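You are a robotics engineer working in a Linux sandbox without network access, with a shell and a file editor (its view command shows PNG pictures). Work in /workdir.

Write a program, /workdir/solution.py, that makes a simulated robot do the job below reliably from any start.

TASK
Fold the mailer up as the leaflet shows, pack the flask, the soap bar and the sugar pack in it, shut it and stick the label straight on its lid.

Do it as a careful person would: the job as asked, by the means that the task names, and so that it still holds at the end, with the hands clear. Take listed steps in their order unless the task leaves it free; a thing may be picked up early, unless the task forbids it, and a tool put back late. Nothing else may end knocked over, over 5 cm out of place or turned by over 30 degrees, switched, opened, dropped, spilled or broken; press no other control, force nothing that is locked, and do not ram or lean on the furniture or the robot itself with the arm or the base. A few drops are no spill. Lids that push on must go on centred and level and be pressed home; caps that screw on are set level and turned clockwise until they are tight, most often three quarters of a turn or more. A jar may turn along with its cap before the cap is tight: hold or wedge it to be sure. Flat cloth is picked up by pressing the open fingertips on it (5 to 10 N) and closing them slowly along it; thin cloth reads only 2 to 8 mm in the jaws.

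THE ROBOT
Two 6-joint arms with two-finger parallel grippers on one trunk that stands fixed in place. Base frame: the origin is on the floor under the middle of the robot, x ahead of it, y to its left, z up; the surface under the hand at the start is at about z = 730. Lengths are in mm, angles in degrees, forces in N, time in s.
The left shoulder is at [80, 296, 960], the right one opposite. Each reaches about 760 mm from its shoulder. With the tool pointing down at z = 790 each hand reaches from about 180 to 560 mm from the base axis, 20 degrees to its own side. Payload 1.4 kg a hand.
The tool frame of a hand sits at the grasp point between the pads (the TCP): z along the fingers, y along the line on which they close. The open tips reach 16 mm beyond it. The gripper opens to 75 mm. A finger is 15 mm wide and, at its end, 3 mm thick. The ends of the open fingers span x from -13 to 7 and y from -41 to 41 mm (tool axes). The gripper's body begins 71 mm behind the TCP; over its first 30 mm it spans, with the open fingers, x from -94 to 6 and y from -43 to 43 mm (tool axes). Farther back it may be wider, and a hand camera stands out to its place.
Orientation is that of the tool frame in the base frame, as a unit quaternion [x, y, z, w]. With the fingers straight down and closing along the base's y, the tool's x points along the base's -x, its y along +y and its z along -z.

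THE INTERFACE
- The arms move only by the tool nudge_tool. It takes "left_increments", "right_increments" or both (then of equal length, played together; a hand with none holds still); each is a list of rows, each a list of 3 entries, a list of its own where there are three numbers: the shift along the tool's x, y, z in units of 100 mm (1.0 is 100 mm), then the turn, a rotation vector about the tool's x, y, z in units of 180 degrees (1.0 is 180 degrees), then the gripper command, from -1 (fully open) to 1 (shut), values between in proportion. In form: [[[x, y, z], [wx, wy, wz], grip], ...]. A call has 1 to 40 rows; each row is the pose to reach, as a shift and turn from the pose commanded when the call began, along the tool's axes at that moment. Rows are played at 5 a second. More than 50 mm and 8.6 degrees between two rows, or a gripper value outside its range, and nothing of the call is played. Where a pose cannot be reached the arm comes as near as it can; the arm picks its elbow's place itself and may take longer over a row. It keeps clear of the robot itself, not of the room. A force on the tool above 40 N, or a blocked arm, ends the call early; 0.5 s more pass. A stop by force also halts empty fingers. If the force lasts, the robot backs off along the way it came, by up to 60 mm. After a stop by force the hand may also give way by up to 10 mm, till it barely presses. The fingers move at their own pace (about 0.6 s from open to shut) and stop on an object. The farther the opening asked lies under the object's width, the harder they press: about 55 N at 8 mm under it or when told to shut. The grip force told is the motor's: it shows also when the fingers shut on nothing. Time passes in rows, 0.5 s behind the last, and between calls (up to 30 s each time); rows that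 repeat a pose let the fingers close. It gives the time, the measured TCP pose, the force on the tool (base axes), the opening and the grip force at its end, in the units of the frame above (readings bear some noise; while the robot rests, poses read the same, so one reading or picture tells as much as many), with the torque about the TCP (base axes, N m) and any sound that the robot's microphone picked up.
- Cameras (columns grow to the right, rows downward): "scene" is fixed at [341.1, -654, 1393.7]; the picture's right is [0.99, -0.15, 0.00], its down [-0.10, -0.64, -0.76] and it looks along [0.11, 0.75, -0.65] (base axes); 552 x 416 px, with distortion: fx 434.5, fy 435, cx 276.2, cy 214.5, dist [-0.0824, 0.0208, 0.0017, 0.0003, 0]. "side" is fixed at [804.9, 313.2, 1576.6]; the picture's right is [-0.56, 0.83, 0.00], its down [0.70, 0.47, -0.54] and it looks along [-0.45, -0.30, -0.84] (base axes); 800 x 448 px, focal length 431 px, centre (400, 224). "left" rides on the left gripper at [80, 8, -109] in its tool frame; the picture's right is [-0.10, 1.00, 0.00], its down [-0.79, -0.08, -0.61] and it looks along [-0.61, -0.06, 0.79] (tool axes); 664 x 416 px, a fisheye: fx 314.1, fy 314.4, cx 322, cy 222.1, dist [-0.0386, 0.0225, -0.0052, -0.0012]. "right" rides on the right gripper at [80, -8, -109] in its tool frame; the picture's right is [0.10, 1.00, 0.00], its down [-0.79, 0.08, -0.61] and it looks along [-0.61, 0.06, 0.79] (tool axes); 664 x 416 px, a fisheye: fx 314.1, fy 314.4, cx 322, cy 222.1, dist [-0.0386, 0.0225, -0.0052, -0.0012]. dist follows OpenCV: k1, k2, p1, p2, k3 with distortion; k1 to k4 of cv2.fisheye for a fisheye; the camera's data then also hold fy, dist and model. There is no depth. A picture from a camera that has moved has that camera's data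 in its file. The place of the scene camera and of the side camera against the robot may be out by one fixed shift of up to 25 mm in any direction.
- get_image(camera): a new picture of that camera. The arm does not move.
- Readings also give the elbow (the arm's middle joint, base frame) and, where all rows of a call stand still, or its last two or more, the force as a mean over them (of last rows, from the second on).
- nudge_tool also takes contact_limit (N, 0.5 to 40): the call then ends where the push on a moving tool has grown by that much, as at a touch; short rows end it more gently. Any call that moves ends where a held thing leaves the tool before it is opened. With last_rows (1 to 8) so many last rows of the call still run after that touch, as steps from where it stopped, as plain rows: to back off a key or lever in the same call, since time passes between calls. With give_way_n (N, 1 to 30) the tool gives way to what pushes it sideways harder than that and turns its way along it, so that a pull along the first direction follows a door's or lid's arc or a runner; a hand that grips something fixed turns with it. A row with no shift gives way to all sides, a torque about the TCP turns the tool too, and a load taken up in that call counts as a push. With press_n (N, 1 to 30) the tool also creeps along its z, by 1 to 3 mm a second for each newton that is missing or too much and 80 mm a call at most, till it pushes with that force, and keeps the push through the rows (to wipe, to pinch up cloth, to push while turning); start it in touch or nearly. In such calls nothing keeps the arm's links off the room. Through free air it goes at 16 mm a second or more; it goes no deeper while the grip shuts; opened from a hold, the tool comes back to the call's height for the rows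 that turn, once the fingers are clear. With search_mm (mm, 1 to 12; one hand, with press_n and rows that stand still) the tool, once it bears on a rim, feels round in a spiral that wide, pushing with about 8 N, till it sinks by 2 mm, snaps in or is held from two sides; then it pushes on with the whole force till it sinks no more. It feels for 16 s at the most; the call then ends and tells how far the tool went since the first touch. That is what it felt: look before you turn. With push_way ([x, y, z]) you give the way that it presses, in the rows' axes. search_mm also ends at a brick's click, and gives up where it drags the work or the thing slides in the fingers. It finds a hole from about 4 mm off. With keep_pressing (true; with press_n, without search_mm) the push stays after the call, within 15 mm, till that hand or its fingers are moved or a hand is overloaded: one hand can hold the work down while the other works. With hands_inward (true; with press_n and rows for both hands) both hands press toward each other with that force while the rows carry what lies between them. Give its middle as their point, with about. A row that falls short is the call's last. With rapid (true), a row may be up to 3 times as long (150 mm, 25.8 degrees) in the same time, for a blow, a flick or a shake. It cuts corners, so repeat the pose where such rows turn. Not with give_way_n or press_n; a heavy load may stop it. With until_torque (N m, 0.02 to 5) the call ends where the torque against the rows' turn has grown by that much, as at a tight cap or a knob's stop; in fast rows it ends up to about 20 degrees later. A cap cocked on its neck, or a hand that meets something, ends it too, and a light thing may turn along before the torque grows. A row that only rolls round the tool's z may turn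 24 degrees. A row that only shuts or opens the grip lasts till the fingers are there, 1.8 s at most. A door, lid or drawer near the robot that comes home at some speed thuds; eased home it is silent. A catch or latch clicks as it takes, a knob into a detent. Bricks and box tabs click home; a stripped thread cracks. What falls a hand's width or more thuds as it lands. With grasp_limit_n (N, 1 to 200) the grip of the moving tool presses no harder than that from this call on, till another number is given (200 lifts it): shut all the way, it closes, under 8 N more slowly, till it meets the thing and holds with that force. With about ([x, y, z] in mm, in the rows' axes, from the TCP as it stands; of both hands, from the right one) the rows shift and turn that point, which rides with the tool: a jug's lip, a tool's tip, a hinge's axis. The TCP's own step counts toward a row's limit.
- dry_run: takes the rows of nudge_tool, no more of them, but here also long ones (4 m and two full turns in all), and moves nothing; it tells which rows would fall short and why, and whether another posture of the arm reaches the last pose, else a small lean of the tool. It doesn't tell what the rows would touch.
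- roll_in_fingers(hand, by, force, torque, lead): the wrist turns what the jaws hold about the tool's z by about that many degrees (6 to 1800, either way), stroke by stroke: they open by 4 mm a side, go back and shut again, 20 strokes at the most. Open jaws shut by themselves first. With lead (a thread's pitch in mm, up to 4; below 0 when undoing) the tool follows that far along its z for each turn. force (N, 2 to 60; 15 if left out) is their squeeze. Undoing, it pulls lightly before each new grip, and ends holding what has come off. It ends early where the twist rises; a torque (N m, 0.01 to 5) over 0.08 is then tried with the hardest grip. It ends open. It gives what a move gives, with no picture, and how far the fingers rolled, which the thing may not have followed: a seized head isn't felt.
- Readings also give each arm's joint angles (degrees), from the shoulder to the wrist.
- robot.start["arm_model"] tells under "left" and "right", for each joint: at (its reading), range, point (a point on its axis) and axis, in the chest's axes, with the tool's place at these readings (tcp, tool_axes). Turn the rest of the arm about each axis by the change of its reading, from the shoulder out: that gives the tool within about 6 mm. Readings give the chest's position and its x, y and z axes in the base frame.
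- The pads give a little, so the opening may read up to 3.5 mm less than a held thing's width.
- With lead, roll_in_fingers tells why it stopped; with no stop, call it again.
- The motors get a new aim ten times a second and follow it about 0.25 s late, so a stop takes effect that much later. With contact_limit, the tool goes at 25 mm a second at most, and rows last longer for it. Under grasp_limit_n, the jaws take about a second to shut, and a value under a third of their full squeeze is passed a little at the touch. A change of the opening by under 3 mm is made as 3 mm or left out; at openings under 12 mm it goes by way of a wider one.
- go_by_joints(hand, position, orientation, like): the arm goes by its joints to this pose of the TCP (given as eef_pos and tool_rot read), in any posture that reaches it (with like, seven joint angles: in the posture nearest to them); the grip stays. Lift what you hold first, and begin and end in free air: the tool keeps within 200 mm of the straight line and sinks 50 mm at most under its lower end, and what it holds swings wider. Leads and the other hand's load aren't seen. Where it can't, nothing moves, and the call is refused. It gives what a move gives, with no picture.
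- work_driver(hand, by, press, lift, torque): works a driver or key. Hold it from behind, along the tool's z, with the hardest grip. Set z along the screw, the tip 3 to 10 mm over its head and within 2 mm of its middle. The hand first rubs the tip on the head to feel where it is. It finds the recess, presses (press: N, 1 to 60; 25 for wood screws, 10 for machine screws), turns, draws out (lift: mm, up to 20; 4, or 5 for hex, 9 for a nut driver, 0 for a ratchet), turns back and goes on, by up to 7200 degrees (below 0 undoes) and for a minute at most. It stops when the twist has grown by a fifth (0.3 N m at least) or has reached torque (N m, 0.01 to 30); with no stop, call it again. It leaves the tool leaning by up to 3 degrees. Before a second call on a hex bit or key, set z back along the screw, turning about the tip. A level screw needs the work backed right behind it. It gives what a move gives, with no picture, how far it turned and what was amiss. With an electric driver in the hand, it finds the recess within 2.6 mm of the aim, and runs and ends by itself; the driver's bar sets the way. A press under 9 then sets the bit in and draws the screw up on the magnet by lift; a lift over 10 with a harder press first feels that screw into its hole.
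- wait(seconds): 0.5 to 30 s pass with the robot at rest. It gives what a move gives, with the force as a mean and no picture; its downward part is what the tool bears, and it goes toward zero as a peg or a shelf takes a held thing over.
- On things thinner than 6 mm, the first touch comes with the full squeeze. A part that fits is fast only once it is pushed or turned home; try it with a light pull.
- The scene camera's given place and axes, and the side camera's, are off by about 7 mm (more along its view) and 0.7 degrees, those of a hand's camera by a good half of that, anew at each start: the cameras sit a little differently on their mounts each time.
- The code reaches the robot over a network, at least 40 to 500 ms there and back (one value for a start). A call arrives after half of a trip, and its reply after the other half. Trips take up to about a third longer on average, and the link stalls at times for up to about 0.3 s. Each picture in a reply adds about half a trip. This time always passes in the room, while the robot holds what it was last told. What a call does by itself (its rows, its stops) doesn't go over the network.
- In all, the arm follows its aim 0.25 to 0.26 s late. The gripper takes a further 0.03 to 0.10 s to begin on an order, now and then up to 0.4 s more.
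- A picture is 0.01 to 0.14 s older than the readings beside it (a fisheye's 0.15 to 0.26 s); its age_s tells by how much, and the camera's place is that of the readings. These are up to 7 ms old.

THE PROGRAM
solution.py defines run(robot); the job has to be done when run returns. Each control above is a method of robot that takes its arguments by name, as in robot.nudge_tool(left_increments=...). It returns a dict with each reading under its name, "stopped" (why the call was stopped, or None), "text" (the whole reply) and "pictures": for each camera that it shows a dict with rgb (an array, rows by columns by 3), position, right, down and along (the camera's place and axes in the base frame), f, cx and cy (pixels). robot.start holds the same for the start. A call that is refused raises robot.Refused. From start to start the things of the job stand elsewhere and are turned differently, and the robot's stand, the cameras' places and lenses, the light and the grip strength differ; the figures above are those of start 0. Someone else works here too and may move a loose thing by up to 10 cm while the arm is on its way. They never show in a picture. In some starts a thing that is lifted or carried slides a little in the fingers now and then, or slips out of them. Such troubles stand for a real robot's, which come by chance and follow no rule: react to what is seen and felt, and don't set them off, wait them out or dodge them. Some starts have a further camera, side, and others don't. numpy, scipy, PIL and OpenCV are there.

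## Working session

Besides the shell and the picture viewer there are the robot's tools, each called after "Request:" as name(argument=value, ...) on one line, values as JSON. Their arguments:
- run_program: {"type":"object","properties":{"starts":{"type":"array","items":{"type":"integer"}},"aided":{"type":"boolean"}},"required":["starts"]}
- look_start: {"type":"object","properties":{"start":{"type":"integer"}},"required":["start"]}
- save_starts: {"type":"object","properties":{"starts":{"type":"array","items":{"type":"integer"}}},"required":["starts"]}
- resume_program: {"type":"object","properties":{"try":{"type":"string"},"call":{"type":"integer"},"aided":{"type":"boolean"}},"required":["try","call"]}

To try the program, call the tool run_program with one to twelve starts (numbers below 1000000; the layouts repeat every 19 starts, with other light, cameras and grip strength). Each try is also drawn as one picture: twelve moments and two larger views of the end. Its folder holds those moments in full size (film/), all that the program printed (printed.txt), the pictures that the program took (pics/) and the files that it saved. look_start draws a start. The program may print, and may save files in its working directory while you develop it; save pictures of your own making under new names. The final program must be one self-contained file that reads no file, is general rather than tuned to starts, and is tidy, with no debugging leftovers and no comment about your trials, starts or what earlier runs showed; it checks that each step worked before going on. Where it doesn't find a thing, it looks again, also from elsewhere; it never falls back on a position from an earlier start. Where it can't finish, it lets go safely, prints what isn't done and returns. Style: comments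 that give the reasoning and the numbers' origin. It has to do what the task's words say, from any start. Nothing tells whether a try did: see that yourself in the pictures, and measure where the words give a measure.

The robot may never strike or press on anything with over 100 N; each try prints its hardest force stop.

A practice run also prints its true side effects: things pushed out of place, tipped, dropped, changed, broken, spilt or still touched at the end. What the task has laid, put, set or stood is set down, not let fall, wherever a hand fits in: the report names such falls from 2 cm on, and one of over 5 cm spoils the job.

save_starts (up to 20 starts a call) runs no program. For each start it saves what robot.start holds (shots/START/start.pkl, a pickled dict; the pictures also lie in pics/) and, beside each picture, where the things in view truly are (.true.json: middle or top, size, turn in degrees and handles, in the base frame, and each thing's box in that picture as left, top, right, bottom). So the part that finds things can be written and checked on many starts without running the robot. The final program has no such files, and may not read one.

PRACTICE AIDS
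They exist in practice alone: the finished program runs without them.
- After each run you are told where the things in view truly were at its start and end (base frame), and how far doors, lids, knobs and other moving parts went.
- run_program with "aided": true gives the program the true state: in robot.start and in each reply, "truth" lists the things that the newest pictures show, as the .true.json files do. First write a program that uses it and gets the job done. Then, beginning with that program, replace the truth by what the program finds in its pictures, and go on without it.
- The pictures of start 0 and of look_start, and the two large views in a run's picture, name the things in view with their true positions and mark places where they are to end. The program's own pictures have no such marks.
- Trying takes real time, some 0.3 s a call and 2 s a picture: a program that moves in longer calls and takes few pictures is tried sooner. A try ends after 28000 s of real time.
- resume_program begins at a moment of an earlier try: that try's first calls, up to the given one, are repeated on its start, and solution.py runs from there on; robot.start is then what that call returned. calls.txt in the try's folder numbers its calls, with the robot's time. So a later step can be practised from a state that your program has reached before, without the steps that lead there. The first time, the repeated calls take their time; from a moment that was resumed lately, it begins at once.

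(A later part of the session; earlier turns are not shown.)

```bash
cd /workdir && cat src/fold.py
```

```text
# ---------------------------------------------------------------- folding

SIDES = {'left': -1, 'right': 1}        # the sign of the mailer's X


def sprung(peak):
    """The angle at which a crease comes to rest after it has been folded this far (measured on this card)."""
    return max(0.58 * (peak - 11), 0)


class Folder(Bot):
    """The steps that fold the blank."""

    def at(self, p, R, point=TIP):
        """The hand's pose with this point of the tool at p; p and R are in the mailer's frame."""
        return self.tracker.M @ pose(p, R) @ pose(-np.asarray(point, float))

    def dwell(self):
        """A crease takes its full set in about ten seconds."""
        self.read(self.robot.wait(seconds=12))

    def against(self, name, angles, spot, R):
        """The pose in which the shut fingers just touch a panel's outer face, their tips at this spot of it."""
        P = panel_poses(self.tracker.M, {**self.tracker.angles, **angles})[name]
        T = pose(apply(P, [*spot, 0]), self.tracker.M[:3, :3] @ R) @ pose(-TIP)
        points = apply(inv(P) @ T, both(FINGER, 0))
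        return pose(-points[inside(PANELS[name].outline, points), 2].max() * P[:3, 2]) @ T

    # ------------------------------------------------------------ one hand folds a panel that lies on the table

    def prise_pose(self, name, along, way, pitch, behind, tilt, opening, height=2):
        """The inner fingertip on the parent panel, `behind` the crease, with the hand tilted about it."""
        panel = PANELS[name]
        R = upright(np.degrees(np.arctan2(*way * panel.axis[1::-1])), pitch, way * tilt)
        tip = [5 if pitch else 0, -np.sign(R[:, 1] @ panel.out) * opening / 2, 16]
        return self.at(panel.at * [1, 1, 0] - behind * panel.out + along * panel.axis + height * UP, R, tip), tip

    def prise_plan(self, name, peak, tilt):
        """Where the inner finger stands, and the steps of one pass: tilt, jaw opening there, opening asked."""
        panel, rest = PANELS[name], max(self.tracker.angles[name], 0)
        length = ((panel.outline - panel.at[:2]) @ panel.out[:2]).max()
        # The jaws open 75 mm; 5 mm are left beside the edge. The panel stops where its edge meets the inner pad.
        behind = max(min(70 - length * cos(rest), length * cos(180 - peak + tilt) / cos(tilt) + 3), 7)
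        peak = min(peak, 180 + tilt - np.degrees(np.arccos(behind * cos(tilt) / length)))
        shut = (CARD + behind * sin(peak)) / sin(180 - peak + tilt)
        edge, high = behind + length * cos(rest), length * sin(rest)
        # Under about 36 degrees to the jaws' line the edge sticks to the pad and is lifted by the tilt alone;
        # beyond that it slides up the pad as the jaws close.
        if rest > 36:
            # The tilt comes before the closing: near the crease the outer tip would need so much force that the inner one slid.
            wide = behind * cos(tilt) + np.sqrt(max((0.7 * length) ** 2 - (behind * sin(tilt)) ** 2, 0))
            steps = [(0, min(edge, behind + 14), 0), (tilt, wide, 0), (tilt, shut, 0)]
        else:
            rise = min(high + behind * sin(tilt), length)
            slant = np.degrees(np.arcsin(rise / length))
            steps = [(0 if rest > 8 else -3, edge, 18), (tilt, behind * cos(tilt) + length * cos(slant) - 2, 14)]
            if slant > 38 and peak > tilt + slant:
                steps.append((tilt, shut, 0))
            else:
                peak = tilt + slant
        return behind, steps, peak

    def prise_options(self, name):
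        middle = (PANELS[name].outline @ PANELS[name].axis[:2]).mean()
        alongs = {'front': (55, -55, 85, -85, 28, -28), 'left inner': (0, 8, -8), 'right inner': (0, 8, -8)}
        return [(hand, along, way, pitch, tilt) for tilt, pitch in ((45, 30), (38, 30), (38, 15), (30, 30), (30, 15), (30, 0))
                for hand in (HANDS[::-1] if 'right' in name else HANDS)
                for along in alongs.get(name, [np.sign(middle) * 86]) for way in (1, -1)]

    def rate_prise(self, name, peak, card, hand, along, way, pitch, tilt):
        behind, steps, _ = self.prise_plan(name, peak, tilt)
        keys = []
        for angle, width, height in ((0, 75, 2), (*steps[-1][:2], 2), (0, 75, 80)):
            T, tip = self.prise_pose(name, along, way, pitch, behind, angle, width, height)
            keys.append((T, width, tip if height == 2 else None))
        return self.rate(hand, keys, cards=[card] * 3) - (45 - tilt) / 100

    def prise(self, name, peak):
        """One pass: press the parent panel with one fingertip and bring the panel up with the other finger."""
        card = self.card({name: 0})
        hand, along, way, pitch, tilt = self.choose(
            self.prise_options(name), lambda *option: self.rate_prise(name, peak, card, *option), f'the {name} panel')
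        behind, steps, peak = self.prise_plan(name, peak, tilt)

        def place(*state):
            return self.prise_pose(name, along, way, pitch, behind, *state)

        self.park(other(hand))
        self.travel(hand, place(0, 75, 80)[0], 75)
        self.look(hand)
        T, tip = place(steps[0][0], 75)
        self.creep(hand, T, 36 * UP)
        self.go(hand, T, push=PRESS, point=tip)
        for k, (angle, width, squeeze) in enumerate(steps):
            T, tip = place(angle, width)
            self.go(hand, T, opening=[width - squeeze], push=PRESS, point=tip, grasp_limit_n=14,
                    speed=10 if squeeze and k else 5, hold=1 if k else 5)
        self.dwell()
        T, tip = place(tilt / 2, 75)
        self.go(hand, place(tilt, max(width, 50))[0], T, opening=[max(width, 50), 75], push=PRESS / 2, point=tip, speed=8, hold=0)
        self.go(hand, place(10, 75, 10)[0], place(0, 75, 80)[0])
        self.look(hand, moved=8, changed={name: sprung(peak)})

    def fold_flat(self, name, least, peak):
        """Fold a panel, pass by pass, till it stays at the least angle or more."""
        for _ in range(12):
            if self.tracker.angles[name] >= least:
                return
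            self.prise(name, peak)
        raise Failure(f'the {name} panel does not stay up')

    # ------------------------------------------------------------ pinching a panel that stands

    def pinch_pose(self, name, spot, heading, flip, angles=None):
        """The pads on this spot of a panel, with the fingers pointing along this heading in the flat blank.
        Flip (1 or -1) picks the side of the camera."""
        P = panel_poses(self.tracker.M, {**self.tracker.angles, **(angles or {})})[name]
        y, z = np.array([0, 0, flip]), np.array([cos(heading), sin(heading), 0])
        return P @ pose([*spot, CARD / 2], np.array([np.cross(y, z), y, z]).T) @ pose([0, 0, -8])

    def pinch(self, hand, place, opening=40, force=55, back=65, aside=0, push=None):
        """Close the jaws on card at the pose that place() gives once the hand has had a look.
        For card that leans, they come in this far aside, along the mailer's X."""
        self.travel(hand, place() @ pose([0, 0, -back]), opening)
        self.look(hand, moved=2)
        T = place()
        self.creep(hand, pose(aside * self.tracker.M[:3, 0]) @ T, -50 * T[:3, 2])
        if push is not None:
            self.go(hand, T, push=push / 3)
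        self.go(hand, T, opening=[0], grasp_limit_n=force, speed=10, hold=4, push=push)
        if self.arms[hand].width < 1:
            raise Failure(f'the {hand} hand has missed the card')

    def let_go(self, hand, opening=35, back=65):
        T = self.here(hand)
        if self.arms[hand].push.any():
            self.go(hand, T)
        self.go(hand, T, opening=[opening], speed=10)
        self.go(hand, T @ pose([0, 0, -back]))

    def hold_front(self, holder, X=72):
        """Hold the front wall, and by it the blank, this far towards the holder's own end."""
        s = SIDES[holder]

        def place(pitch):
            return self.pinch_pose('front', (s * X, -104), 90 + s * pitch, -s)

        def rating(*option):
            return self.rate(holder, [(place(*option), 40), (place(*option) @ pose([0, 0, -65]), 40)], cards=[self.card()] * 2)

        option = self.choose([(34,), (26,), (18,)], rating, 'the front wall')
        self.park(other(holder))
        self.pinch(holder, lambda: place(*option))

    def fold_front_ear(self, side):
        """The shut fingers sweep the ear round. The wall is held, or it would tip inwards and jam the ear on the floor."""
        name, s = side + ' front ear', SIDES[side]

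        def path(bearing, pitch):
            R = upright(-90 + s * bearing, pitch)
            return [self.against(name, {name: angle}, (s * 136, -98), R) for angle in (-25, 0, 25, 50, 75, 100, 125, 155, 185)]

        def rating(*option):
            poses = path(*option)
            return self.rate(side, [(T, 0) for T in poses[::2] + [pose(45 * UP) @ poses[0]]], self.posture(other(side)))

        option = self.choose([(bearing, pitch) for pitch in (30, 15) for bearing in (90, 60, 120, 30)], rating, f'the {name}')
        self.travel(side, pose(45 * UP) @ path(*option)[0], 0)
        self.look(side, moved=3)
        poses = path(*option)
        self.go(side, poses[0], hold=0)
        self.go(side, *poses[1:], speed=8, hold=15)
        self.go(side, *poses[-2:1:-1], pose(50 * UP) @ poses[2], speed=12)
        self.look(side, moved=3, changed={name: sprung(172)})

    def swing_side(self, side, X, opening, start, *stops):
        """Pinch a side's inner wall at this distance from the middle and lead the side through these sets of
        angles (outer wall, top strip, inner wall). Start gives the set at which it is taken."""
        chain, s = [f'{side} {part}' for part in ('outer', 'top', 'inner')], SIDES[side]

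        def place(pitch, angles):
            return self.pinch_pose(chain[2], (s * X, 0), 90 + s * (90 - pitch), s, dict(zip(chain, angles)))

        def first(pitch):
            return place(pitch, start(*[self.tracker.angles[name] for name in chain]))

        def rating(pitch):
            keys = [(first(pitch) @ pose([0, 0, -80]), opening), (first(pitch), opening)] + [(place(pitch, stop), 3) for stop in stops]
            return self.rate(side, keys, self.posture(other(side)))

        pitch, = self.choose([(10,), (25,), (0,)], rating, f'the {side} side')
        self.pinch(side, lambda: first(pitch), opening, 55, 80)
        last = start(*[self.tracker.angles[name] for name in chain])
        for stop in stops:
            self.go(side, *[place(pitch, row) for row in np.linspace(last, stop, 6)[1:]], speed=8, hold=8,
                    push=-5 * UP if stop[0] < 10 else None)
            last = stop
        self.let_go(side, opening, 80)

    def crease_side(self, side):
        """Swing a side up once, so that a finger can get under it. Then break the crease of the narrow top strip,
        which else stays straight while the soft one beside it takes the bend, and the tabs miss their slots."""
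        chain = [f'{side} {part}' for part in ('outer', 'top', 'inner')]
        self.swing_side(side, 210, 30, lambda *rest: rest, (95, 0, 5), (45, 0, 15))
        self.look(side, moved=4, changed=dict(zip(chain, (42, 0, 25))))
        # The pads now cover the inner wall and the strip, and 3 mm more; the table backs the outer wall.
        self.swing_side(side, 171, 44, lambda outer, top, inner: (outer, top + inner / 2, 0), (4, 105, 0), (85, 30, 0), (45, 45, 0))
        self.look(side, moved=4, changed=dict(zip(chain, (40, 45, 10))))

    def raise_back(self, holder):
        """Swing the back wall up by its standing ears. A wrist turns through only half of the way, and the lid's
        weight would tip the blank if it were let go, so the hands take turns. The holder stays."""
        for hand, start, end in ((other(holder), 0, 52), (holder, 46, 87)):
            s, name = SIDES[hand], hand + ' back ear'

            def place(slant, ear, angle):
                return self.pinch_pose(name, (s * 138, 86), 90 + s * (90 + slant), s, {name: ear, 'back': angle})

            def rating(slant, ear):
                T = place(slant, ear, start)
                return self.rate(hand, [(T @ pose([0, 0, -65]), 30), (T, 30), (place(slant, ear, end), 3)],
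                                 self.posture(other(hand)), [self.card(), self.card(), self.card({'back': end})])

            grip = self.choose([(start + more, ear) for ear in (90, 86) for more in (0, -5, 5, -10)], rating, f'the {name}')
            self.pinch(hand, lambda: place(*grip, self.tracker.angles['back']), 36, aside=s * 45 * cos(self.tracker.angles[name]))
            if hand == holder:
                self.let_go(other(hand), 25)
            M, now = self.tracker.M, self.tracker.angles['back']
            goal = self.site if hand == holder else M
            self.go(hand, *[between(M, goal, t) @ inv(M) @ place(*grip, now + t * (end - now)) for t in np.linspace(0, 1, 7)[1:]],
                    speed=8, push=-2 * UP)
            self.tracker.put(goal)
            self.look(other(holder), moved=8, changed={'back': end - 2, name: grip[1]})

    def side_pose(self, side, Y, Z, pitch):
        """The jaws astride the box's side, with their tips at this place."""
        return self.at([SIDES[side] * 100, Y, Z], upright(-90, pitch))

    def hold_back_ear(self, side):
        """Take over the back wall by this ear. The fingertips stand on the floor and keep the box from sliding."""
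        def rating(pitch):
            T = self.side_pose(side, 16, 6, pitch)
            return self.rate(side, [(T @ pose([0, 0, -90]), 44), (T, 44)], self.posture(other(side)), [self.card()] * 2)

        pitch, = self.choose([(35,), (30,), (25,)], rating, f'the {side} back ear')
        self.pinch(side, lambda: self.side_pose(side, 16, 6, pitch), 44, back=90, push=-10 * UP)
        self.let_go(other(side), 30, 90)
        return pitch

    def draw_down(self, side, wall, pitch):
        """Push an ear's end down to the floor, which draws its wall upright."""
        Y = {'front': -16, 'back': 22}[wall]
        self.go(side, self.here(side))
        self.go(side, self.here(side), self.side_pose(side, Y, 30, pitch), opening=[30, 30], speed=8)
        self.go(side, self.here(side), opening=[0], speed=10, grasp_limit_n=25, hold=4)
        self.go(side, self.side_pose(side, Y, 24, pitch), push=-16 * UP, hold=5)

    # ------------------------------------------------------------ rolling a side

    # The two fingertips' way, as distance from the box's middle and height: the leading one pushes the side up
    # and then folds the inner wall over and down, the other keeps the outer wall upright.
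    ROLL = (((180, 80), (223, 19)), ((117, 81), (160, 20)), ((101, 86), (143, 26)), ((91, 93), (129, 39)), ((80, 90), (115, 45)),
            ((71, 82), (101, 44)), ((62, 66), (102, 34)), ((70, 42), (106, 30)), ((86, 38), (106, 36)), ((99.9, 38), (100, 38)))

    def roll_path(self, side, pitch, Y):
        s, keys = SIDES[side], []
        for lead, trail in self.ROLL:
            across = np.subtract(trail, lead)
            lean = 90 - np.degrees(np.arctan2(across[0], -across[1]))
            X, Z = lead + across / 2
            keys.append((self.at([s * X, Y, Z], upright(-90, pitch, -s * lean)), float(np.linalg.norm(across))))
        return keys

    def roll(self, side):
        def rating(*option):
            keys = self.roll_path(side, *option)
            return self.rate(side, [keys[k] for k in (1, 5, 7, 9)], self.posture(other(side)), [None] * 2 + [self.card({side + ' outer': 90})] * 2)

        option = self.choose([(30, -5), (20, -20), (35, 5)], rating, f'the {side} side')
        T, opening = self.roll_path(side, *option)[0]
        self.travel(side, T @ pose([0, 0, -25]), opening)
        self.look(side, moved=3)
        for k, (T, opening) in enumerate(self.roll_path(side, *option)):
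            self.go(side, T, opening=[opening], speed=6, grasp_limit_n=200, push=-3 * UP if k > 5 else None)

    def press_home(self, side):
        """Press on a rolled side's ridge, harder step by step, till its two tabs have clicked."""
        def place(bearing, lean, Z=66):
            return self.at([SIDES[side] * 99, -4, Z], upright(bearing, 0, lean * cos(bearing)))

        def rating(*option):
            return self.rate(side, [(place(*option), 0, TIP), (place(*option, 120), 0)], cards=[self.card()] * 2)

        option = self.choose([(bearing, lean) for lean in (8, 15) for bearing in (0, 180)], rating, f'the {side} ridge')
        self.travel(side, place(*option, 120), 0)
        self.look(side, moved=3)
        T, before = place(*option), self.clicks
        self.creep(side, T, 36 * UP)
        for force in (8, 12, 16, 20, 25, 30):
            if self.clicks < before + 2:
                self.go(side, T, push=-force * UP, hold=4)
        self.go(side, T)
        self.go(side, place(*option, 120))

    # ------------------------------------------------------------ the lid

    def lid_pose(self, spot, heading, flip, ahead=0):
        """As pinch_pose on the lid, but with the tips at the spot and the jaws' middle this far ahead of the card."""
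        return self.pinch_pose('lid', spot, heading, flip) @ pose([0, flip * ahead, -8])

    def hold_lid(self, hand):
        """Pinch across a flat wing's crease, below the reach of the tuck flap."""
        s = SIDES[hand]

        def place(height, slope, flip):
            return self.lid_pose((s * 74, height), 90 + s * (90 + slope), flip)

        def rating(*option):
            return self.rate(hand, [(place(*option) @ pose([0, 0, -85]), 40), (place(*option), 40)], cards=[self.card()] * 2)

        option = self.choose([(160, 25, s), (168, 25, -s), (160, 15, s), (168, 40, -s)], rating, 'the lid')
        self.park(other(hand))
        self.pinch(hand, lambda: place(*option), back=85)

    # The front fingertip's way over a flap: how far beyond the crease and ahead of the lid it is (mm),
    # and its push in these two directions (N). The creases take about 0.3 and 0.1 N m.
    TUCK = ((70, 30, 0, 0), (38, 30, 0, 0), (25, 36, 0, 0), (10, 39, -2, 0), (0, 40, -4.5, 0), (-15, 40, -7.5, 0), (-30, 38, -5, 0))
    WING = ((72, -18, 0, 0), (40, -18, 0, 0), (35, 20, -1.3, 2.2), (20, 35, -2.2, 1.3), (0, 40, -2.5, 0), (-20, 35, -2.2, -1.3), (-38, 35, 0, 0))

    def fold_flap(self, hand, name, grips, way, peak):
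        """One finger pushes a flap over and the jaws slide astride the fold; closing, they bring it to the peak angle.
        A grip is the place along the crease, and the fingers' heading and flip."""
        panel, width, depth = PANELS[name], 44, 38
        shut = CARD + depth * np.tan(np.radians(180 - peak))

        def place(along, heading, flip, beyond, ahead, opening=width):
            spot = panel.at + beyond * panel.out + along * np.abs(panel.axis)
            return self.lid_pose(spot[:2], heading, flip, ahead - opening / 2)

        def rating(*grip):
            return self.rate(hand, [(place(*grip, *way[k][:2]), width) for k in (0, 1, -1)], self.posture(other(hand)),
                             [self.card()] * 2 + [self.card({name: 140})])

        grip = self.choose(grips, rating, f'the {name}')
        self.travel(hand, place(*grip, *way[0][:2]), width)
        self.look(hand, moved=2)
        lid = panel_poses(self.tracker.M, self.tracker.angles)['lid'][:3, :3]
        for beyond, ahead, outwards, forwards in way[1:]:
            self.go(hand, place(*grip, beyond, ahead), speed=6, push=lid @ (outwards * panel.out + forwards * UP))
        self.go(hand, place(*grip, -depth, shut - CARD / 2, shut), opening=[shut if peak < 180 else 0], speed=5, grasp_limit_n=200, hold=4)
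        self.dwell()
        self.go(hand, place(*grip, -30, 65, 75), place(*grip, 25, 65, 75), opening=[75, 75], speed=8)

    def fold_tuck(self, hand):
        """A push from behind would move the soft arms sooner than this long crease, so the flap is first turned in a pinch."""
        s = SIDES[hand]

        def place(pitch, angle):
            return self.pinch_pose('tuck', (s * 50, 275), -90 - s * pitch, s, {'tuck': angle})

        def rating(pitch):
            return self.rate(hand, [(place(pitch, 0) @ pose([0, 0, -65]), 40), (place(pitch, 80), 3)], self.posture(other(hand)))

        pitch, = self.choose([(55,), (45,), (35,)], rating, 'the tuck flap')
        self.pinch(hand, lambda: place(pitch, 0))
        self.go(hand, *[place(pitch, angle) for angle in (20, 40, 60, 80)], speed=8)
        self.dwell()
        self.go(hand, place(pitch, 62), place(pitch, 46), speed=8)
        self.let_go(hand)
        self.look(hand, moved=4, changed={'tuck': 46})
        self.fold_flap(hand, 'tuck', [(s * 50, -90 - s * pitch, s) for pitch in (40, 50, 60)], self.TUCK, 180)
        self.look(hand, moved=4, changed={'tuck': 105, 'lid': 0})

    def fold_wing(self, side):
        s = SIDES[side]
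        self.fold_flap(side, side + ' wing', [(Y, 90 + s * (90 + slope), flip * s) for Y, slope, flip in
                                              ((164, 10, 1), (164, 20, 1), (170, 18, -1))], self.WING, 162)
        self.look(side, moved=4, changed={side + ' wing': 94, 'lid': 0})

    def tip_lid(self, hand):
        """The shut fingers lie slanting on the lid's top edge and draw it half way down. They press all the while,
        which keeps the box from sliding or tipping."""
        s, start = SIDES[hand], self.tracker.angles['lid']

        def place(way, angle):
            return self.against('lid', {'lid': angle}, (0, 217), rot('x', 45) @ upright(-90 + way * 90))

        def rating(way):
            return self.rate(hand, [(T, 0) for T in (pose(40 * UP) @ place(way, start), place(way, start), place(way, 52))])

        way, = self.choose([(s,), (-s,)], rating, 'the lid')
        self.travel(hand, pose(40 * UP) @ place(way, start), 0)
        self.look(hand, moved=2)
        self.go(hand, place(way, start), speed=8)
        for angle, force in ((0, 8), (10, 8), (20, 8), (30, 6), (40, 4.5), (52, 4)):
            self.go(hand, place(way, max(angle, start)), speed=6, push=-force * UP)
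        self.dwell()
        self.go(hand, place(way, 40), speed=6, push=-UP, hold=0)
        self.go(hand, place(way, 25), pose(40 * UP) @ place(way, 20), speed=8)
        self.look(hand, moved=8, changed={'lid': 30})

    # The lid's angle, the hand's lean towards the front, its opening and its downward push (N).
    SHUT = ((30, -5, 45, 1), (42, 4, 45, 2), (52, 14, 38, 2.5), (62, 24, 31, 2.5), (71, 30, 28, 2.5), (73, -10, 60, 2.5), (90, -10, 60, 3))

    def tuck_in(self, hand):
        """The jaws come astride the lid's edge and take it down. Closing a little, they nip the tuck flap inwards
        till it has passed the front wall's rim; then the rear finger goes on alone."""
        s = SIDES[hand]

        def place(pitch, angle, lean, opening):
            R = rot('x', lean) @ upright(-90 + s * 90, pitch)
            tip = [0, np.sign(R[1, 1]) * opening / 2, 16]
            lid = panel_poses(np.eye(4), {'back': 90, 'lid': angle})['lid']
            return self.at(apply(lid, [0, PANELS['tuck'].at[1] - 30, 0]), R, tip), opening, tip

        def rating(pitch):
            keys = [place(pitch, *step[:3])[:2] for step in self.SHUT[::2]]
            return self.rate(hand, [(pose(60 * UP) @ keys[0][0], 45), *keys])

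        pitch, = self.choose([(20,), (30,), (40,)], rating, 'the lid')
        self.travel(hand, pose(60 * UP) @ place(pitch, self.tracker.angles['lid'], -5, 45)[0], 45)
        self.look(hand, moved=2)
        start = self.tracker.angles['lid']
        self.creep(hand, place(pitch, start, -5, 45)[0], 50 * UP)
        for angle, lean, opening, force in self.SHUT:
            T, _, tip = place(pitch, max(angle, start), lean, opening)
            self.go(hand, T, opening=[opening], speed=6, push=-force * UP, point=tip, grasp_limit_n=14)
```

```bash
cd /workdir && cat src/track.py src/find.py src/dev.py exp/common.py exp/c1.py exp/h2.py exp/h4.py exp/h5.py tools/mock.py tools/build.py
```

```text
# ---------------------------------------------------------------- following the mailer in pictures

def profiles(image, uv, normals, offsets):
    """Image values along a line through each pixel."""
    grid = (uv[:, None] + normals[:, None] * offsets[None, :, None]).astype(np.float32)
    return cv2.remap(image, grid[..., 0], grid[..., 1], cv2.INTER_LINEAR, borderMode=cv2.BORDER_REPLICATE)


CARD_COLOUR = np.array([190, 161, 117], np.float32)      # lit card, after white balance


def white_balance(picture, pts):
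    """The gains that give the card its known colour; it is expected at most of these points."""
    uv, ok = picture.project(pts)
    colours = cv2.blur(picture.rgb, (3, 3))[uv[ok, 1].astype(int), uv[ok, 0].astype(int)] + 1.0
    warmth = np.log(colours[:, 0] / colours[:, 2])
    # Whatever the cast, card is this warm; table and hands are 0.4 colder than the card.
    colours = colours[(warmth > 0.2) & (warmth < 0.75) & (colours[:, 1] > 50)]
    if len(colours) < 20:
        return np.ones(3, np.float32)
    return np.float32(CARD_COLOUR / np.median(colours[colours[:, 1] >= np.median(colours[:, 1])], 0))


def is_card(colour):
    red, green, blue = np.moveaxis(colour + 3.0, -1, 0)
    return (red > 1.28 * blue) & (red < 2.5 * blue) & (green > 1.08 * blue) & (red > 1.05 * green) & (red < 1.5 * green)


def silhouette(picture, rims):
    """The pixels that these closed lines of points enclose."""
    mask = np.zeros(picture.rgb.shape[:2], np.uint8)
    uv = np.int32(picture.project(np.vstack(rims))[0] * 8)
    for line in np.split(uv, np.cumsum([len(rim) for rim in rims])[:-1]):
        cv2.fillPoly(mask, [line], 1, shift=3)
    return mask


class Tracker:
    """A Kalman filter over the arms' errors, the fixed cameras' errors and the mailer's state."""

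    def __init__(self, arms):
        self.arms = arms
        spreads = {'left': ARM_SPREAD, 'right': ARM_SPREAD,
                   'scene': [14, 14, 16, 0.7, 0.7, 0.7], 'mailer': [100, 100, 0.01, 0.01, 0.01, 20] + [0.01] * len(CREASES)}
        ends = np.cumsum([len(s) for s in spreads.values()])
        self.block = {name: np.arange(end - len(s), end) for (name, s), end in zip(spreads.items(), ends)}
        self.x = np.zeros(ends[-1])
        self.P = np.diag(np.concatenate(list(spreads.values())) ** 2)

    @staticmethod
    def unpack(y):
        M = pose([y[0], y[1], TABLE + y[2]], rot('z', y[5]) @ from_rotvec(np.radians([y[3], y[4], 0])))
        return M, dict(zip(CREASES, y[6:]))

    @property
    def M(self):
        return self.unpack(self.x[self.block['mailer']])[0]

    @property
    def angles(self):
        return self.unpack(self.x[self.block['mailer']])[1]

    def expect(self, index, value, spread):
        """Forget what was known of one number of the state."""
        self.P[index, :] = self.P[:, index] = 0
        self.P[index, index] = spread ** 2
        self.x[index] = value

    def put(self, M):
        """The mailer has been moved to this pose."""
        self.x[self.block['mailer'][[0, 1, 5]]] = *M[:2, 3], np.degrees(np.arctan2(M[1, 0], M[0, 0]))

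    def loosen(self, moved, changed):
        mailer = self.block['mailer']
        self.P[mailer[[0, 1, 5]], mailer[[0, 1, 5]]] += np.array([moved, moved, moved / 2]) ** 2
        for crease, angle in changed.items():
            self.expect(mailer[6 + CREASES.index(crease)], angle, 8)

    def camera(self, picture):
        """The camera's expected pose, and how it changes with the state."""
        name, block = picture.name, self.block[picture.name]
        H = np.zeros((6, len(self.x)))
        if name in HANDS:
            def place(errors):
                return self.arms[name].camera(picture.q, picture.way, errors)
        else:
            def place(errors):
                return picture.given @ twist(errors)
        C = place(self.x[block])
        for i, step in zip(block, np.eye(len(block)) * 0.01):
            H[:, i] = untwist(inv(C) @ place(self.x[block] + step)) / 0.01
        return C, H

    def edge_points(self, y, C, chosen, height):
        """Border points in the camera's frame; y holds the camera's correction and the mailer's state."""
        poses = np.array(list(panel_poses(*self.unpack(y[6:])).values()))
        T = (inv(C @ twist(y[:6])) @ poses)[EDGE_PANEL[chosen]]
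        return np.einsum('nij,nj->ni', T[:, :3], np.c_[EDGE_AT[chosen], height, np.ones(len(chosen))])

    def outline(self, y, C, picture):
        """The border points that should stand against something other than card."""
        poses = panel_poses(*self.unpack(y[6:]))
        T = np.array(list(poses.values()))[EDGE_PANEL]
        camera = C @ twist(y[:6])
        eye = camera[:3, 3]
        above = np.einsum('ni,ni->n', eye - T[:, :3, 3], T[:, :3, 2]) > CARD / 2
        height = np.where(above, CARD, 0)
        pts = np.einsum('nij,nj->ni', T[:, :3], np.c_[EDGE_AT, height, np.ones(len(T))])
        out = np.einsum('nij,nj->ni', T[:, :3, :2], EDGE_OUT)
        uv, ok = picture.project(pts, camera)
        along = unit(picture.project(pts + np.cross(out, T[:, :3, 2]), camera)[0] - uv)
        normal = np.c_[along[:, 1], -along[:, 0]]
        normal *= np.sign(np.einsum('ni,ni->n', picture.project(pts + out, camera)[0] - uv, normal))[:, None]
        reach = np.linalg.norm(pts - eye, axis=1)
        ok &= first_hit(poses, eye, pts - out * 0.5)[0] > reach - 6
        ok &= first_hit(poses, eye, eye + picture.rays(uv + 2.5 * normal) @ camera[:3, :3].T)[1] < 0
        ok &= ~profiles(picture.covered, uv, normal, np.array([-2.0, 2.0])).any(1)
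        chosen = np.flatnonzero(ok)
        return chosen, height[chosen], uv[chosen], normal[chosen]

    @staticmethod
    def find_edges(picture, uv, normal, reach):
        """Offsets (px) along the normals to the nearest strong step from card to something else."""
        limit = np.ceil(reach.max()) + 3
        s = np.arange(-limit, limit + 0.1, 0.5)
        colour = profiles(picture.colour, uv, normal, s)
        red, blue = colour[..., 0], colour[..., 2]
        warmth = (red - blue) / (red + blue + 10)
        drop = -2 * gaussian_filter1d(red - 1.1 * blue, 1.5, axis=1, order=1)
        good = (np.roll(warmth, 5, 1) > 0.16) & (np.roll(warmth, -4, 1) < 0.14) & (np.abs(s) <= reach[:, None])
        good &= profiles(picture.covered, uv, normal, s) == 0
        score = np.where(good, drop, 0) * np.exp(-0.5 * (s / reach[:, None]) ** 2)
        k = np.clip(score.argmax(1), 1, len(s) - 2)
        i = np.arange(len(k))
        a, b, c = drop[i, k - 1], drop[i, k], drop[i, k + 1]
        return s[k] + 0.5 * np.clip(0.5 * (a - c) / np.minimum(a - 2 * b + c, -1e-6), -1, 1), score[i, k] > 3

    def search(self, pictures):
        """Shift and turn the mailer, and its doubtful creases, till its silhouette best covers the card in these pictures."""
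        mailer = self.block['mailer']
        y0, y = self.x[mailer], self.x[mailer]
        doubt = np.diag(np.linalg.inv(self.P))[mailer] ** -0.5
        doubt[[0, 1, 5]] = np.hypot(doubt[[0, 1, 5]], (2, 2, 1))
        # A pixel counts by its width in mm, which makes an error of one pixel cost the same in every camera.
        votes = [np.float32(np.where(is_card(cv2.blur(p.colour, (3, 3))), 1.0, p.covered - 1.0)
                            * np.linalg.norm(p.T[:3, 3] - self.M[:3, 3]) / p.f[0]) for p in pictures]

        def score(y):
            poses = panel_poses(*self.unpack(y))
            rims = [apply(poses[name], RIMS[name]) for name in PANELS]
            agreement = sum(np.vdot(vote, silhouette(p, rims)) for p, vote in zip(pictures, votes))
            return agreement - 60 * np.log1p(((y - y0) / doubt) ** 2).sum()

        for _ in range(8):
            before = y
            for k in (0, 1, 5, *6 + np.flatnonzero(doubt[6:] > 2.5)):
                steps = np.array([2, 4, 7, 11, 16, 24, 36, 54, 80]) / (2 if k == 5 else 1)
                trials = [y + step * np.eye(len(y))[k] for step in (*steps, *-steps)]
                y = max([y] + [trial for trial in trials if k < 6 or -8 < trial[k] < 150], key=score)
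            if y is before:
                break
        self.x[mailer] = y
        self.P[mailer, mailer] += (y - y0) ** 2

    def observe(self, picture):
        """Fit the model's edges to a picture and take the result into the state. Returns the points that fit."""
        name = picture.name
        C, H = self.camera(picture)
        mailer = self.block['mailer']
        H = np.vstack([H, np.eye(len(self.x))[mailer]])
        y0 = np.r_[np.zeros(6), self.x[mailer]]
        prior = H @ self.P @ H.T
        if name in HANDS:
            prior[:6, :6] += np.diag([0.4] * 3 + [0.1] * 3) ** 2      # what the arm model leaves over
        firmness = np.linalg.inv(prior)
        y, spread = np.r_[untwist(inv(C) @ picture.T), y0[6:]], prior
        for shrink in (1, 0.6, 0.35, 0.2, 0.1, 0.05, 0.02, 0, 0):
            chosen, height, uv, normal = self.outline(y, C, picture)
            if len(chosen) < 10:
                return 0
            J = np.array([np.einsum('ni,ni->n', picture.pixels(self.edge_points(y + d, C, chosen, height))[0] - uv, normal)
                          for d in np.eye(len(y)) * 0.01]).T / 0.01
            doubt = np.sqrt(np.einsum('ni,ij,nj->n', J, prior, J))
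            reach = np.clip(2 * shrink * np.minimum(doubt, 22), 2, 44)
            offset, found = self.find_edges(picture, uv, normal, reach)
            step = np.zeros(len(y))
            for _ in range(6):
                # Neighbouring points share their errors, so each counts as if it were 1 px uncertain.
                weight = found / (1 + ((offset - J @ step) / (reach / 4)) ** 2) / (reach / 2) ** 2
                spread = np.linalg.inv(J.T @ (J * weight[:, None]) + firmness)
                step = spread @ (J.T @ (weight * offset) - firmness @ (y - y0))
            y = y + step
        fitting = int(np.sum(found & (np.abs(offset - J @ step) < 1)))
        picture.T = C @ twist(y[:6])
        picture.fit = (fitting, len(chosen), (y - y0) @ firmness @ (y - y0), y[:6])
        if fitting < 0.3 * len(chosen):
            return 0
        gain = self.P @ H.T @ firmness
        self.x += gain @ (y - y0)
        self.P -= gain @ (prior - spread) @ gain.T
        self.P = (self.P + self.P.T) / 2
        for hand in HANDS:
            self.arms[hand].errors = self.x[self.block[hand]]
        return fitting


# ---------------------------------------------------------------- finding things

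def plane(T, xs, ys):
    """A grid of base-frame points in the xy plane of pose T; its rows follow x, its columns y."""
    x, y = np.meshgrid(xs, ys, indexing='ij')
    return apply(T, np.stack([x, y, 0 * x], -1))


def find_blank(picture):
    """The flat blank's pose, and the share of it that is seen there: its outline is laid over
    the picture's warm colours, at every place and turn."""
    xs, ys, own = np.arange(-250, 1150, 6), np.arange(-800, 800, 6), np.arange(-330, 331, 6)
    colours, seen = picture.sample(plane(pose([0, 0, TABLE + CARD]), xs, ys), cv2.blur(picture.rgb, (3, 3)))
    red, green, blue = np.moveaxis(colours + 4.0, -1, 0)
    warmth = np.log(red / blue)
    card = (warmth > 0.25) & (warmth < 0.85) & (green > 1.1 * blue) & (red > green)
    votes = (seen * (green > 45) * np.where(card, 1, -1)).astype(np.float32)        # the dark arms have no vote
    best = 0, None
    for yaw in range(-180, 180, 3):
        grid = plane(pose(R=rot('z', -yaw)), own, own)
        shape = np.any([inside(panel.outline, grid) for panel in PANELS.values()], 0).astype(np.float32)
        template = 2 * shape - cv2.dilate(shape, np.ones((9, 9)))
        scores = cv2.matchTemplate(votes, template, cv2.TM_CCORR) / np.abs(template).sum()
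        i, j = np.unravel_index(scores.argmax(), scores.shape)
        if scores[i, j] > best[0]:
            best = scores[i, j], pose([xs[i] - own[0], ys[j] - own[0], TABLE], rot('z', yaw))
    return best


# What things look like from above: rectangles (x from, x to, y from, y to; mm) of white-balanced colour,
# the first being their surroundings. The print reads along x.
WOOD, FEEDER, PAPER = (112, 120, 112), (70, 72, 80), (215, 215, 210)
LOOKS = {
    'flask': (((-55, 55, -30, 30), WOOD), ((-46.5, 29.5, -21.5, 21.5), (205, 203, 178)),
              ((-37, 22, 0, 16.5), (115, 165, 115)), ((29.5, 46.5, -8, 8), (55, 145, 70))),
    'soap bar': (((-45, 45, -31, 31), WOOD), ((-37, 37, -23, 0), (215, 160, 175)), ((-37, 37, 0, 23), (205, 105, 140))),
    'sugar pack': (((-43, 43, -32, 32), WOOD), ((-35, 35, -24, 0), (205, 135, 45)), ((-35, 35, 0, 24), (170, 100, 60))),
    'label': (((-54, 54, -33, 38), WOOD), ((-54, 54, 2, 38), FEEDER), ((-42.5, 42.5, -23, 23), PAPER),
              ((11, 36, -15, 3), (125, 125, 122))),
}
ITEMS = {'flask': (93, 44, 20), 'soap bar': (74, 46, 20), 'sugar pack': (70, 48, 20)}
FEEDER_SIZE = (120, 118, 75)        # its middle lies 59 mm behind the label's


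def tones(colour):
    """Two hues and the brightness, on scales on which a change of light is a mere offset."""
    red, green, blue = np.moveaxis(np.log(colour + 15.0), -1, 0)
    return np.float32(np.stack([1.5 * (red - green), blue - green, 0.6 * green], -1))


def match(picture, looks, T, reach, step, turns):
    """Lay a thing's looks over the picture, in the plane of pose T: up to `reach` from T and at these turns.
    Returns the best correlation and the pose that gives it."""
    x0, x1, y0, y1 = looks[0][0]
    xs, ys = np.arange(x0, x1, step), np.arange(y0, y1, step)
    drawing = np.full((len(xs), len(ys), 3), looks[0][1], float)
    for (a, b, c, d), colour in looks[1:]:
        share = np.outer(*[np.clip(np.minimum(v - low, high - v) / step + 0.5, 0, 1) for v, low, high in ((xs, a, b), (ys, c, d))])
        drawing += share[..., None] * (colour - drawing)
    template = tones(drawing)
    energy = np.sum((template - template.mean((0, 1))) ** 2)
    half = int((reach + np.hypot(x1, y1)) / step)
    span = np.arange(-half, half + 1) * step
    grid = plane(T, span, span)
    colours, seen = picture.sample(grid, cv2.blur(picture.colour, (3, 3)))
    colours[~seen | (picture.sample(grid, picture.covered)[0] > 0)] = looks[0][1]
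    view, best = tones(colours), (0, T)
    for turn in turns:
        turned = cv2.warpAffine(view, cv2.getRotationMatrix2D((half, half), -turn, 1), view.shape[:2], borderMode=cv2.BORDER_REPLICATE)
        contrast = cv2.matchTemplate(turned, template, cv2.TM_CCOEFF) / energy
        scores = cv2.matchTemplate(turned, template, cv2.TM_CCOEFF_NORMED) * np.clip(contrast / 0.6, 0, 1)
        i, j = np.unravel_index(scores.argmax(), scores.shape)
        if scores[i, j] > best[0]:
            best = scores[i, j], T @ pose(R=rot('z', turn)) @ pose([span[i] - x0, span[j] - y0, 0])
    return best


def find(picture, looks, T, reach):
    """As match, at all turns, from coarse to fine."""
    score, T = match(picture, looks, T, reach, 4, np.arange(0.0, 360, 10))
    for reach, step, turns in ((8, 1.5, np.arange(-9, 9.1, 1.5)), (3, 0.6, np.arange(-2, 2.1, 0.5))):
        score, T = match(picture, looks, T, reach, step, turns)
    return score, T

import pickle, json, time, base64, zlib, traceback
np.set_printoptions(precision=2, suppress=True, linewidth=200)
class Dev:
    """development wrapper: logs all calls"""
    def __init__(s, robot):
        s.r = robot; s.start = robot.start; s.Refused = robot.Refused; s.n = N0; s.txt = open('log.txt', 'w'); s.bot = None; s.strict = False; s.verbose = False
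        s.log = [('start', {}, robot.start, {})]; s.truth = {}; s.note(robot.start)
    def note(s, r):
        s.fresh = []
        for t in r.get('truth') or []:
            s.truth[t['name']] = t; s.fresh.append(t['name'])
        for n in list(s.fresh):
            w = 'mailer ' + n.split()[-2] + ' wall' if n.endswith(' ear') else None
            if w and w not in s.fresh and np.hypot(*s.truth[n]['axis'][:2]) < 0.5:
                a = s.truth[n]['axis']; y = np.radians(s.truth['mailer']['yaw']); out = np.array([-np.sin(y), np.cos(y)]) * (1 if 'back' in n else -1)
                s.truth[w] = dict(now=float(np.degrees(np.arctan2(abs(a[2]), np.sign(a[2]) * out @ a[:2])))); s.fresh.append(w)
    def say(s, *a):
        print(f'[{s.n}]', *a, file=s.txt); s.txt.flush()
    def angles(s):
        m = s.truth.get('mailer', {})
        return f"M{m.get('centre')} {m.get('yaw')} t{m.get('tilt')} " + ' '.join(f"{''.join(w[0] for w in n.split()[1:])}={s.truth[n]['now']:.1f}" for n in sorted(s.fresh) if abs(s.truth[n].get('now', 0)) > 0.25)
    def __getattr__(s, name):
        f = getattr(s.r, name)
        def call(**kw):
            r = f(**kw); s.n += 1; s.note(r)
            ex = {}
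            if s.bot: ex = {h: dict(told=a.told.copy(), goal=a.goal.copy(), q=a.q.copy(), way=a.way.copy()) for h, a in s.bot.arms.items()}; ex['x'] = s.bot.tracker.x.copy()
            s.log.append((name, kw, r, ex))
            odd = [l for l in r['text'].split('\n') if l and not l.startswith(('time', 'left_', 'right_', 'chest', 'taken', 'stops so far')) and 'joints allow' not in l]
            if odd or r['stopped']: s.say('ODD', [o[:70] for o in odd])
            if s.strict and name != 'dry_run' and ('out of reach' in r['text'] or r['stopped'] and 'contact_limit' not in kw): raise RuntimeError('stop')
            return r
        return call
    def state(s):
        b = s.bot
        def plain(o):
            if type(o).__module__ == Bot.__module__ and not isinstance(o, (Dev, Picture)):
                return ('OBJ', type(o).__name__, {k: plain(v) for k, v in o.__dict__.items() if k not in ('robot', 'reply', 'bot') and not (isinstance(o, Tracker) and k == 'arms')})
            if isinstance(o, dict): return {k: plain(v) for k, v in o.items()}
            if isinstance(o, (Picture, Dev)): return None
            return o
        return pickle.dumps((s.n, plain(b)))
    def mark(s, name):
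        open(f'mark_{name}.pkl', 'wb').write(s.state()); s.say('MARK', name)
    def restore(s):
        def build(o):
            if isinstance(o, tuple) and len(o) == 3 and isinstance(o[0], str) and o[0] == 'OBJ':
                x = object.__new__(globals()[o[1]]); x.__dict__.update({k: build(v) for k, v in o[2].items()}); return x
            if isinstance(o, dict): return {k: build(v) for k, v in o.items()}
            return o
        b = build(pickle.loads(zlib.decompress(base64.b64decode(STATE)))[1]); b.tracker.arms = b.arms; b.robot = s; s.bot = b; b.reply = s.start
        return b
    def save(s):
        pickle.dump(s.log, open('log.pkl', 'wb'))

def run(robot):
    d = Dev(robot)
    try:
        experiment(d)
    except Exception:
        t = [l[:150] for l in traceback.format_exc().split("\n") if l.strip(" ~^")]; d.say("\n".join(t[3:5] + t[-3:]))
    finally:
        d.save()
        if d.bot: d.mark('end')

TRUE = {'mailer front wall': 'front', 'mailer back wall': 'back', 'mailer lid': 'lid', 'mailer tuck flap': 'tuck'}
for _s in HANDS: TRUE.update({f'mailer {_s} {a}': f'{_s} {c}' for a, c in (('inner wall', 'inner'), ('outer wall', 'outer'), ('wall top', 'top'), ('front ear', 'front ear'), ('back ear', 'back ear'), ('lid wing', 'wing'))})
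MOCK = globals().get('MOCK', False)
def now(d): return {TRUE[k]: v['now'] for k, v in d.truth.items() if k in TRUE}
def where(b, h, point=TIP): return apply(inv(b.tracker.M) @ b.arms[h].true_pose(), point).round(1)
def tips(b, h): w = b.arms[h].width / 2; return f"{where(b, h, [0, -w, 16])}{where(b, h, [0, w, 16])} f{b.arms[h].squeeze}"
def aided_look(b, name, moved=0, changed=None):
    d = b.robot; tr = b.tracker; p = b.picture(name); tr.loosen(moved, changed or {})
    d.log[-1][3].update(P=tr.P.copy(), x0=tr.x.copy(), changed=changed, true=now(d), fresh=list(d.fresh))
    if not MOCK:
        for k, v in now(d).items(): tr.expect(tr.block['mailer'][6 + CREASES.index(k)], v, 0.3)
    n = tr.observe(name, p)
    if changed or d.verbose or not n: d.say('look', name, n, getattr(p, 'fit', [0, 0])[1], tr.x[tr.block['mailer'][[0, 1, 5]]].round(1), {k: round(v) for k, v in (changed or {}).items()}, d.angles())
    return n
def aid():
    Bot.look = aided_look
    choose, go = Folder.choose, Bot.go
    def chosen(b, options, rating, what):
        o = choose(b, options, rating, what); b.robot.say(what, o, round(rating(*o), 2)); return o
    def went(b, h, *a, **k):
        go(b, h, *a, **k); d = b.robot
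        if d.verbose: d.say(h[0], tips(b, h), d.angles())
    Folder.choose, Bot.go = chosen, went
def upgrade(b):
    """an old saved state in the new classes"""
    b.__class__ = Folder; b.things = getattr(b, 'things', {}); b.clicks = getattr(b, 'clicks', 0)
    for a in b.arms.values(): a.straight = a.chain(STRAIGHT); a.push = a.push if np.shape(getattr(a, 'push', 0)) == (6,) else np.zeros(6); a.adrift = getattr(a, 'adrift', True)
    return b
def here(b, h): return b.arms[h].true_pose(b.arms[h].goal, 0)
def experiment(d):
    b = d.bot = Folder(d); obs = Tracker.observe
    def told(tr, name, p, *a):
        n = obs(tr, name, p, *a); f = getattr(p, 'fit', [0, 0, 0, np.zeros(6)]); d.say('obs', name, n, f[1], round(f[2]), f[3].round(1)); return n
    Tracker.observe = told
    b.find_mailer(); d.mark('cal'); aid(); d.say(b.tracker.x[b.tracker.block['mailer'][[0, 1, 5]]], d.angles())
    for h, s in zip(HANDS, (1, -1)):
        for x, y, z, pitch in ((290, 330, 945, -12), (430, 300, 950, 5)):
            b.travel(h, pose([x, s * y + b.tracker.M[1, 3] / 2, z], upright(180, pitch))); b.look(h)
        b.park(h)
    b.look('scene')
    for k in ('flask', 'soap bar', 'sugar pack'):
        t = d.truth[k]; b.things[k] = Block(pose([*t['centre'][:2], TABLE], rot('z', t['yaw'])), t['size'])
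    for _ in range(5): b.prise('right back ear', 178)
def seat(b, h):
    L = b.here(h); n = b.clicks
    b.go(h, L, opening=[7.5], grasp_limit_n=200, hold=5)
    for f in (8, 14, 20, 26):
        if b.clicks < n + 2: b.go(h, L, push=-f * UP, hold=5)
    b.go(h, L)
def experiment(d):
    aid(); b = upgrade(d.restore()); d.verbose = True
    pitch = b.hold_back_ear('right'); d.mark('held')
    b.roll('left'); d.mark('rolled')
    b.go('left', b.here('left'), opening=[5.5], hold=4)
    b.draw_down('right', 'front', pitch); d.mark('drawn')
    seat(b, 'left'); d.mark('seated')
    b.go('left', b.here('left'), opening=[30], hold=5); b.go('left', b.here('left'), opening=[0], hold=5); b.go('left', b.here('left'), push=-10 * UP)
    b.let_go('right', 30, 90)
    b.roll('right'); d.mark('rolled2'); seat(b, 'right')
    for h in HANDS: b.let_go(h, 30, 90); b.park(h); b.look(h, 5)
    b.look('scene')
def experiment(d):
    aid(); b = upgrade(d.restore()); d.verbose = True
    for h in ('left', 'right', 'scene'): b.look(h, 3)
    b.hold_lid('left'); b.fold_tuck('right'); d.mark('tuck'); d.verbose = False
    if not MOCK and now(d)['tuck'] < 90: return
    b.fold_wing('right'); b.let_go('left', 35, 85); d.mark('wing')
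    b.park('left'); b.look('left', 8); b.look('scene')
    b.hold_front('right', 45); b.go('right', b.here('right'), push=-6 * UP); b.fold_wing('left')
    b.let_go('right'); b.park('right'); b.look('right', 5); b.look('scene'); d.mark('wings'); d.verbose = True
    b.push_lid('left')
    b.look('right', 10); b.look('scene')
    b.go('left', b.here('left'), push=-10 * UP); b.go('left', b.here('left')); b.go('left', pose([0, 0, 60]) @ b.here('left'))
    b.park('left'); b.look('left', 5); b.look('scene')
def experiment(d):
    aid(); b = upgrade(d.restore()); d.verbose = True
    b.look('right'); b.look('scene')
    b.tip_lid('left'); b.look('right'); b.look('scene'); d.mark('tipped')
    b.tuck_in('left')
    b.look('right', 10); b.look('scene')
    b.go('left', b.here('left'), push=-10 * UP); b.dwell(); b.go('left', b.here('left')); b.go('left', pose([0, 0, 90]) @ b.here('left'))
    b.park('left'); b.look('left', 5); b.look('scene')
"""kinematic dry run of solution.py: prints reach failures and clearance violations"""
import os,sys,pickle,glob,time,json,numpy as np
os.makedirs('/tmp/mock',exist_ok=True); os.chdir('/tmp/mock')
g={'__name__':'sol','MOCK':True}; exec(compile(open('/workdir/solution.py').read(),'solution.py','exec'),g)
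n=sys.argv[1] if len(sys.argv)>1 else 12
st=pickle.load(open(f'/workdir/shots/{n}/start.pkl','rb'))
st['truth']=[t for f in glob.glob(f'/workdir/shots/{n}/pics/*.true.json') for t in json.load(open(f))['things']]
class R:
    start=st; Refused=Exception
    def reply(s):
        r={k:v for k,v in st.items() if k not in('pictures','arm_model','truth')}; r['text']=''
        for h,a in s.d.bot.arms.items():
            r[h+'_joint angles']=np.insert(a.goal,2,0); r[h+'_grip_width']=a.opening
        return r
    def nudge_tool(s,**k): return s.reply()
    def wait(s,**k): return s.reply()
    def go_by_joints(s,**k): return s.reply()
    def get_image(s,camera): return dict(text='',stopped=None,pictures={camera:st['pictures'][camera]})
g['Tracker'].observe=lambda s,n,p,*a,**k:(setattr(p,'fit',(999,999,0,np.zeros(6))),999)[1]
follow=g['Bot'].follow
def line():
    import inspect
    return [f'{f.function}:{f.lineno}' for f in inspect.stack() if f.filename=='solution.py' and f.function not in('go','went','creep')][:2]
def checked(s,hand,joints,openings,**k):
    a=s.arms[hand]; lag=a.lag.copy(); follow(s,hand,joints,openings,**k); o=s.posture(g['other'](hand)); worst={}
    for i in list(range(0,len(joints),2))+[-1]:
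        read=g['balls'](a,joints[i]+a.push,openings[i]); true=g['placed'](a,joints[i],openings[i])[1]; x=true[2*len(g['ROUGH_FINGER']):]
        v={'arms':g['distance'](true,o[1])-15,'guard':g['distance'](read,o[0])-35,'plat':np.min(np.maximum(read[:,0]-168,read[:,2]-900)-read[:,3]),'table':np.min(x[:,2]-x[:,3])-738,'joint':a.leeway(joints[i])}
        for kk,x in v.items(): worst[kk]=min(worst.get(kk,1e9),x)
    bad={kk:round(x) for kk,x in worst.items() if x<-0.5}
    if bad: d.say('BAD',hand,line(),bad)
g['Bot'].follow=checked
r=R(); d=g['Dev'](r); r.d=d; t=time.time()
try: g['experiment'](d); msg=f"mock ok, calls {d.n-g['N0']}, {time.time()-t:.0f} s"
except Exception:
    import traceback; msg='\n'.join([l[:170] for l in traceback.format_exc().split('\n') if '~' not in l and '^' not in l][-8:])
d.txt.flush(); print(*[l[:170] for l in open('log.txt').read().split('\n') if l and 'look' not in l and 'MARK' not in l and '] l [' not in l and '] r [' not in l],msg,sep='\n')
import sys,glob,pickle,base64,zlib
from where import folder
parts=open('/workdir/src/ORDER').read().split()
s=''.join(open(f'/workdir/src/{n}.py').read() for n in parts)
s+='\nN0 = 0\nSTATE = None\n'
if len(sys.argv)>2:
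    f=folder(sys.argv[2])+f'/mark_{sys.argv[3]}.pkl'; raw=open(f,'rb').read()
    n=pickle.loads(raw)[0]; print('resume',f.split('/')[-2],'call',n)
    s+=f'N0 = {n}\nSTATE = {base64.b64encode(zlib.compress(raw))!r}\n'
s+=open('/workdir/src/dev.py').read()+open('/workdir/exp/common.py').read()+open(f'/workdir/exp/{sys.argv[1]}.py').read()
compile(s,'solution.py','exec'); open('/workdir/solution.py','w').write(s)
```

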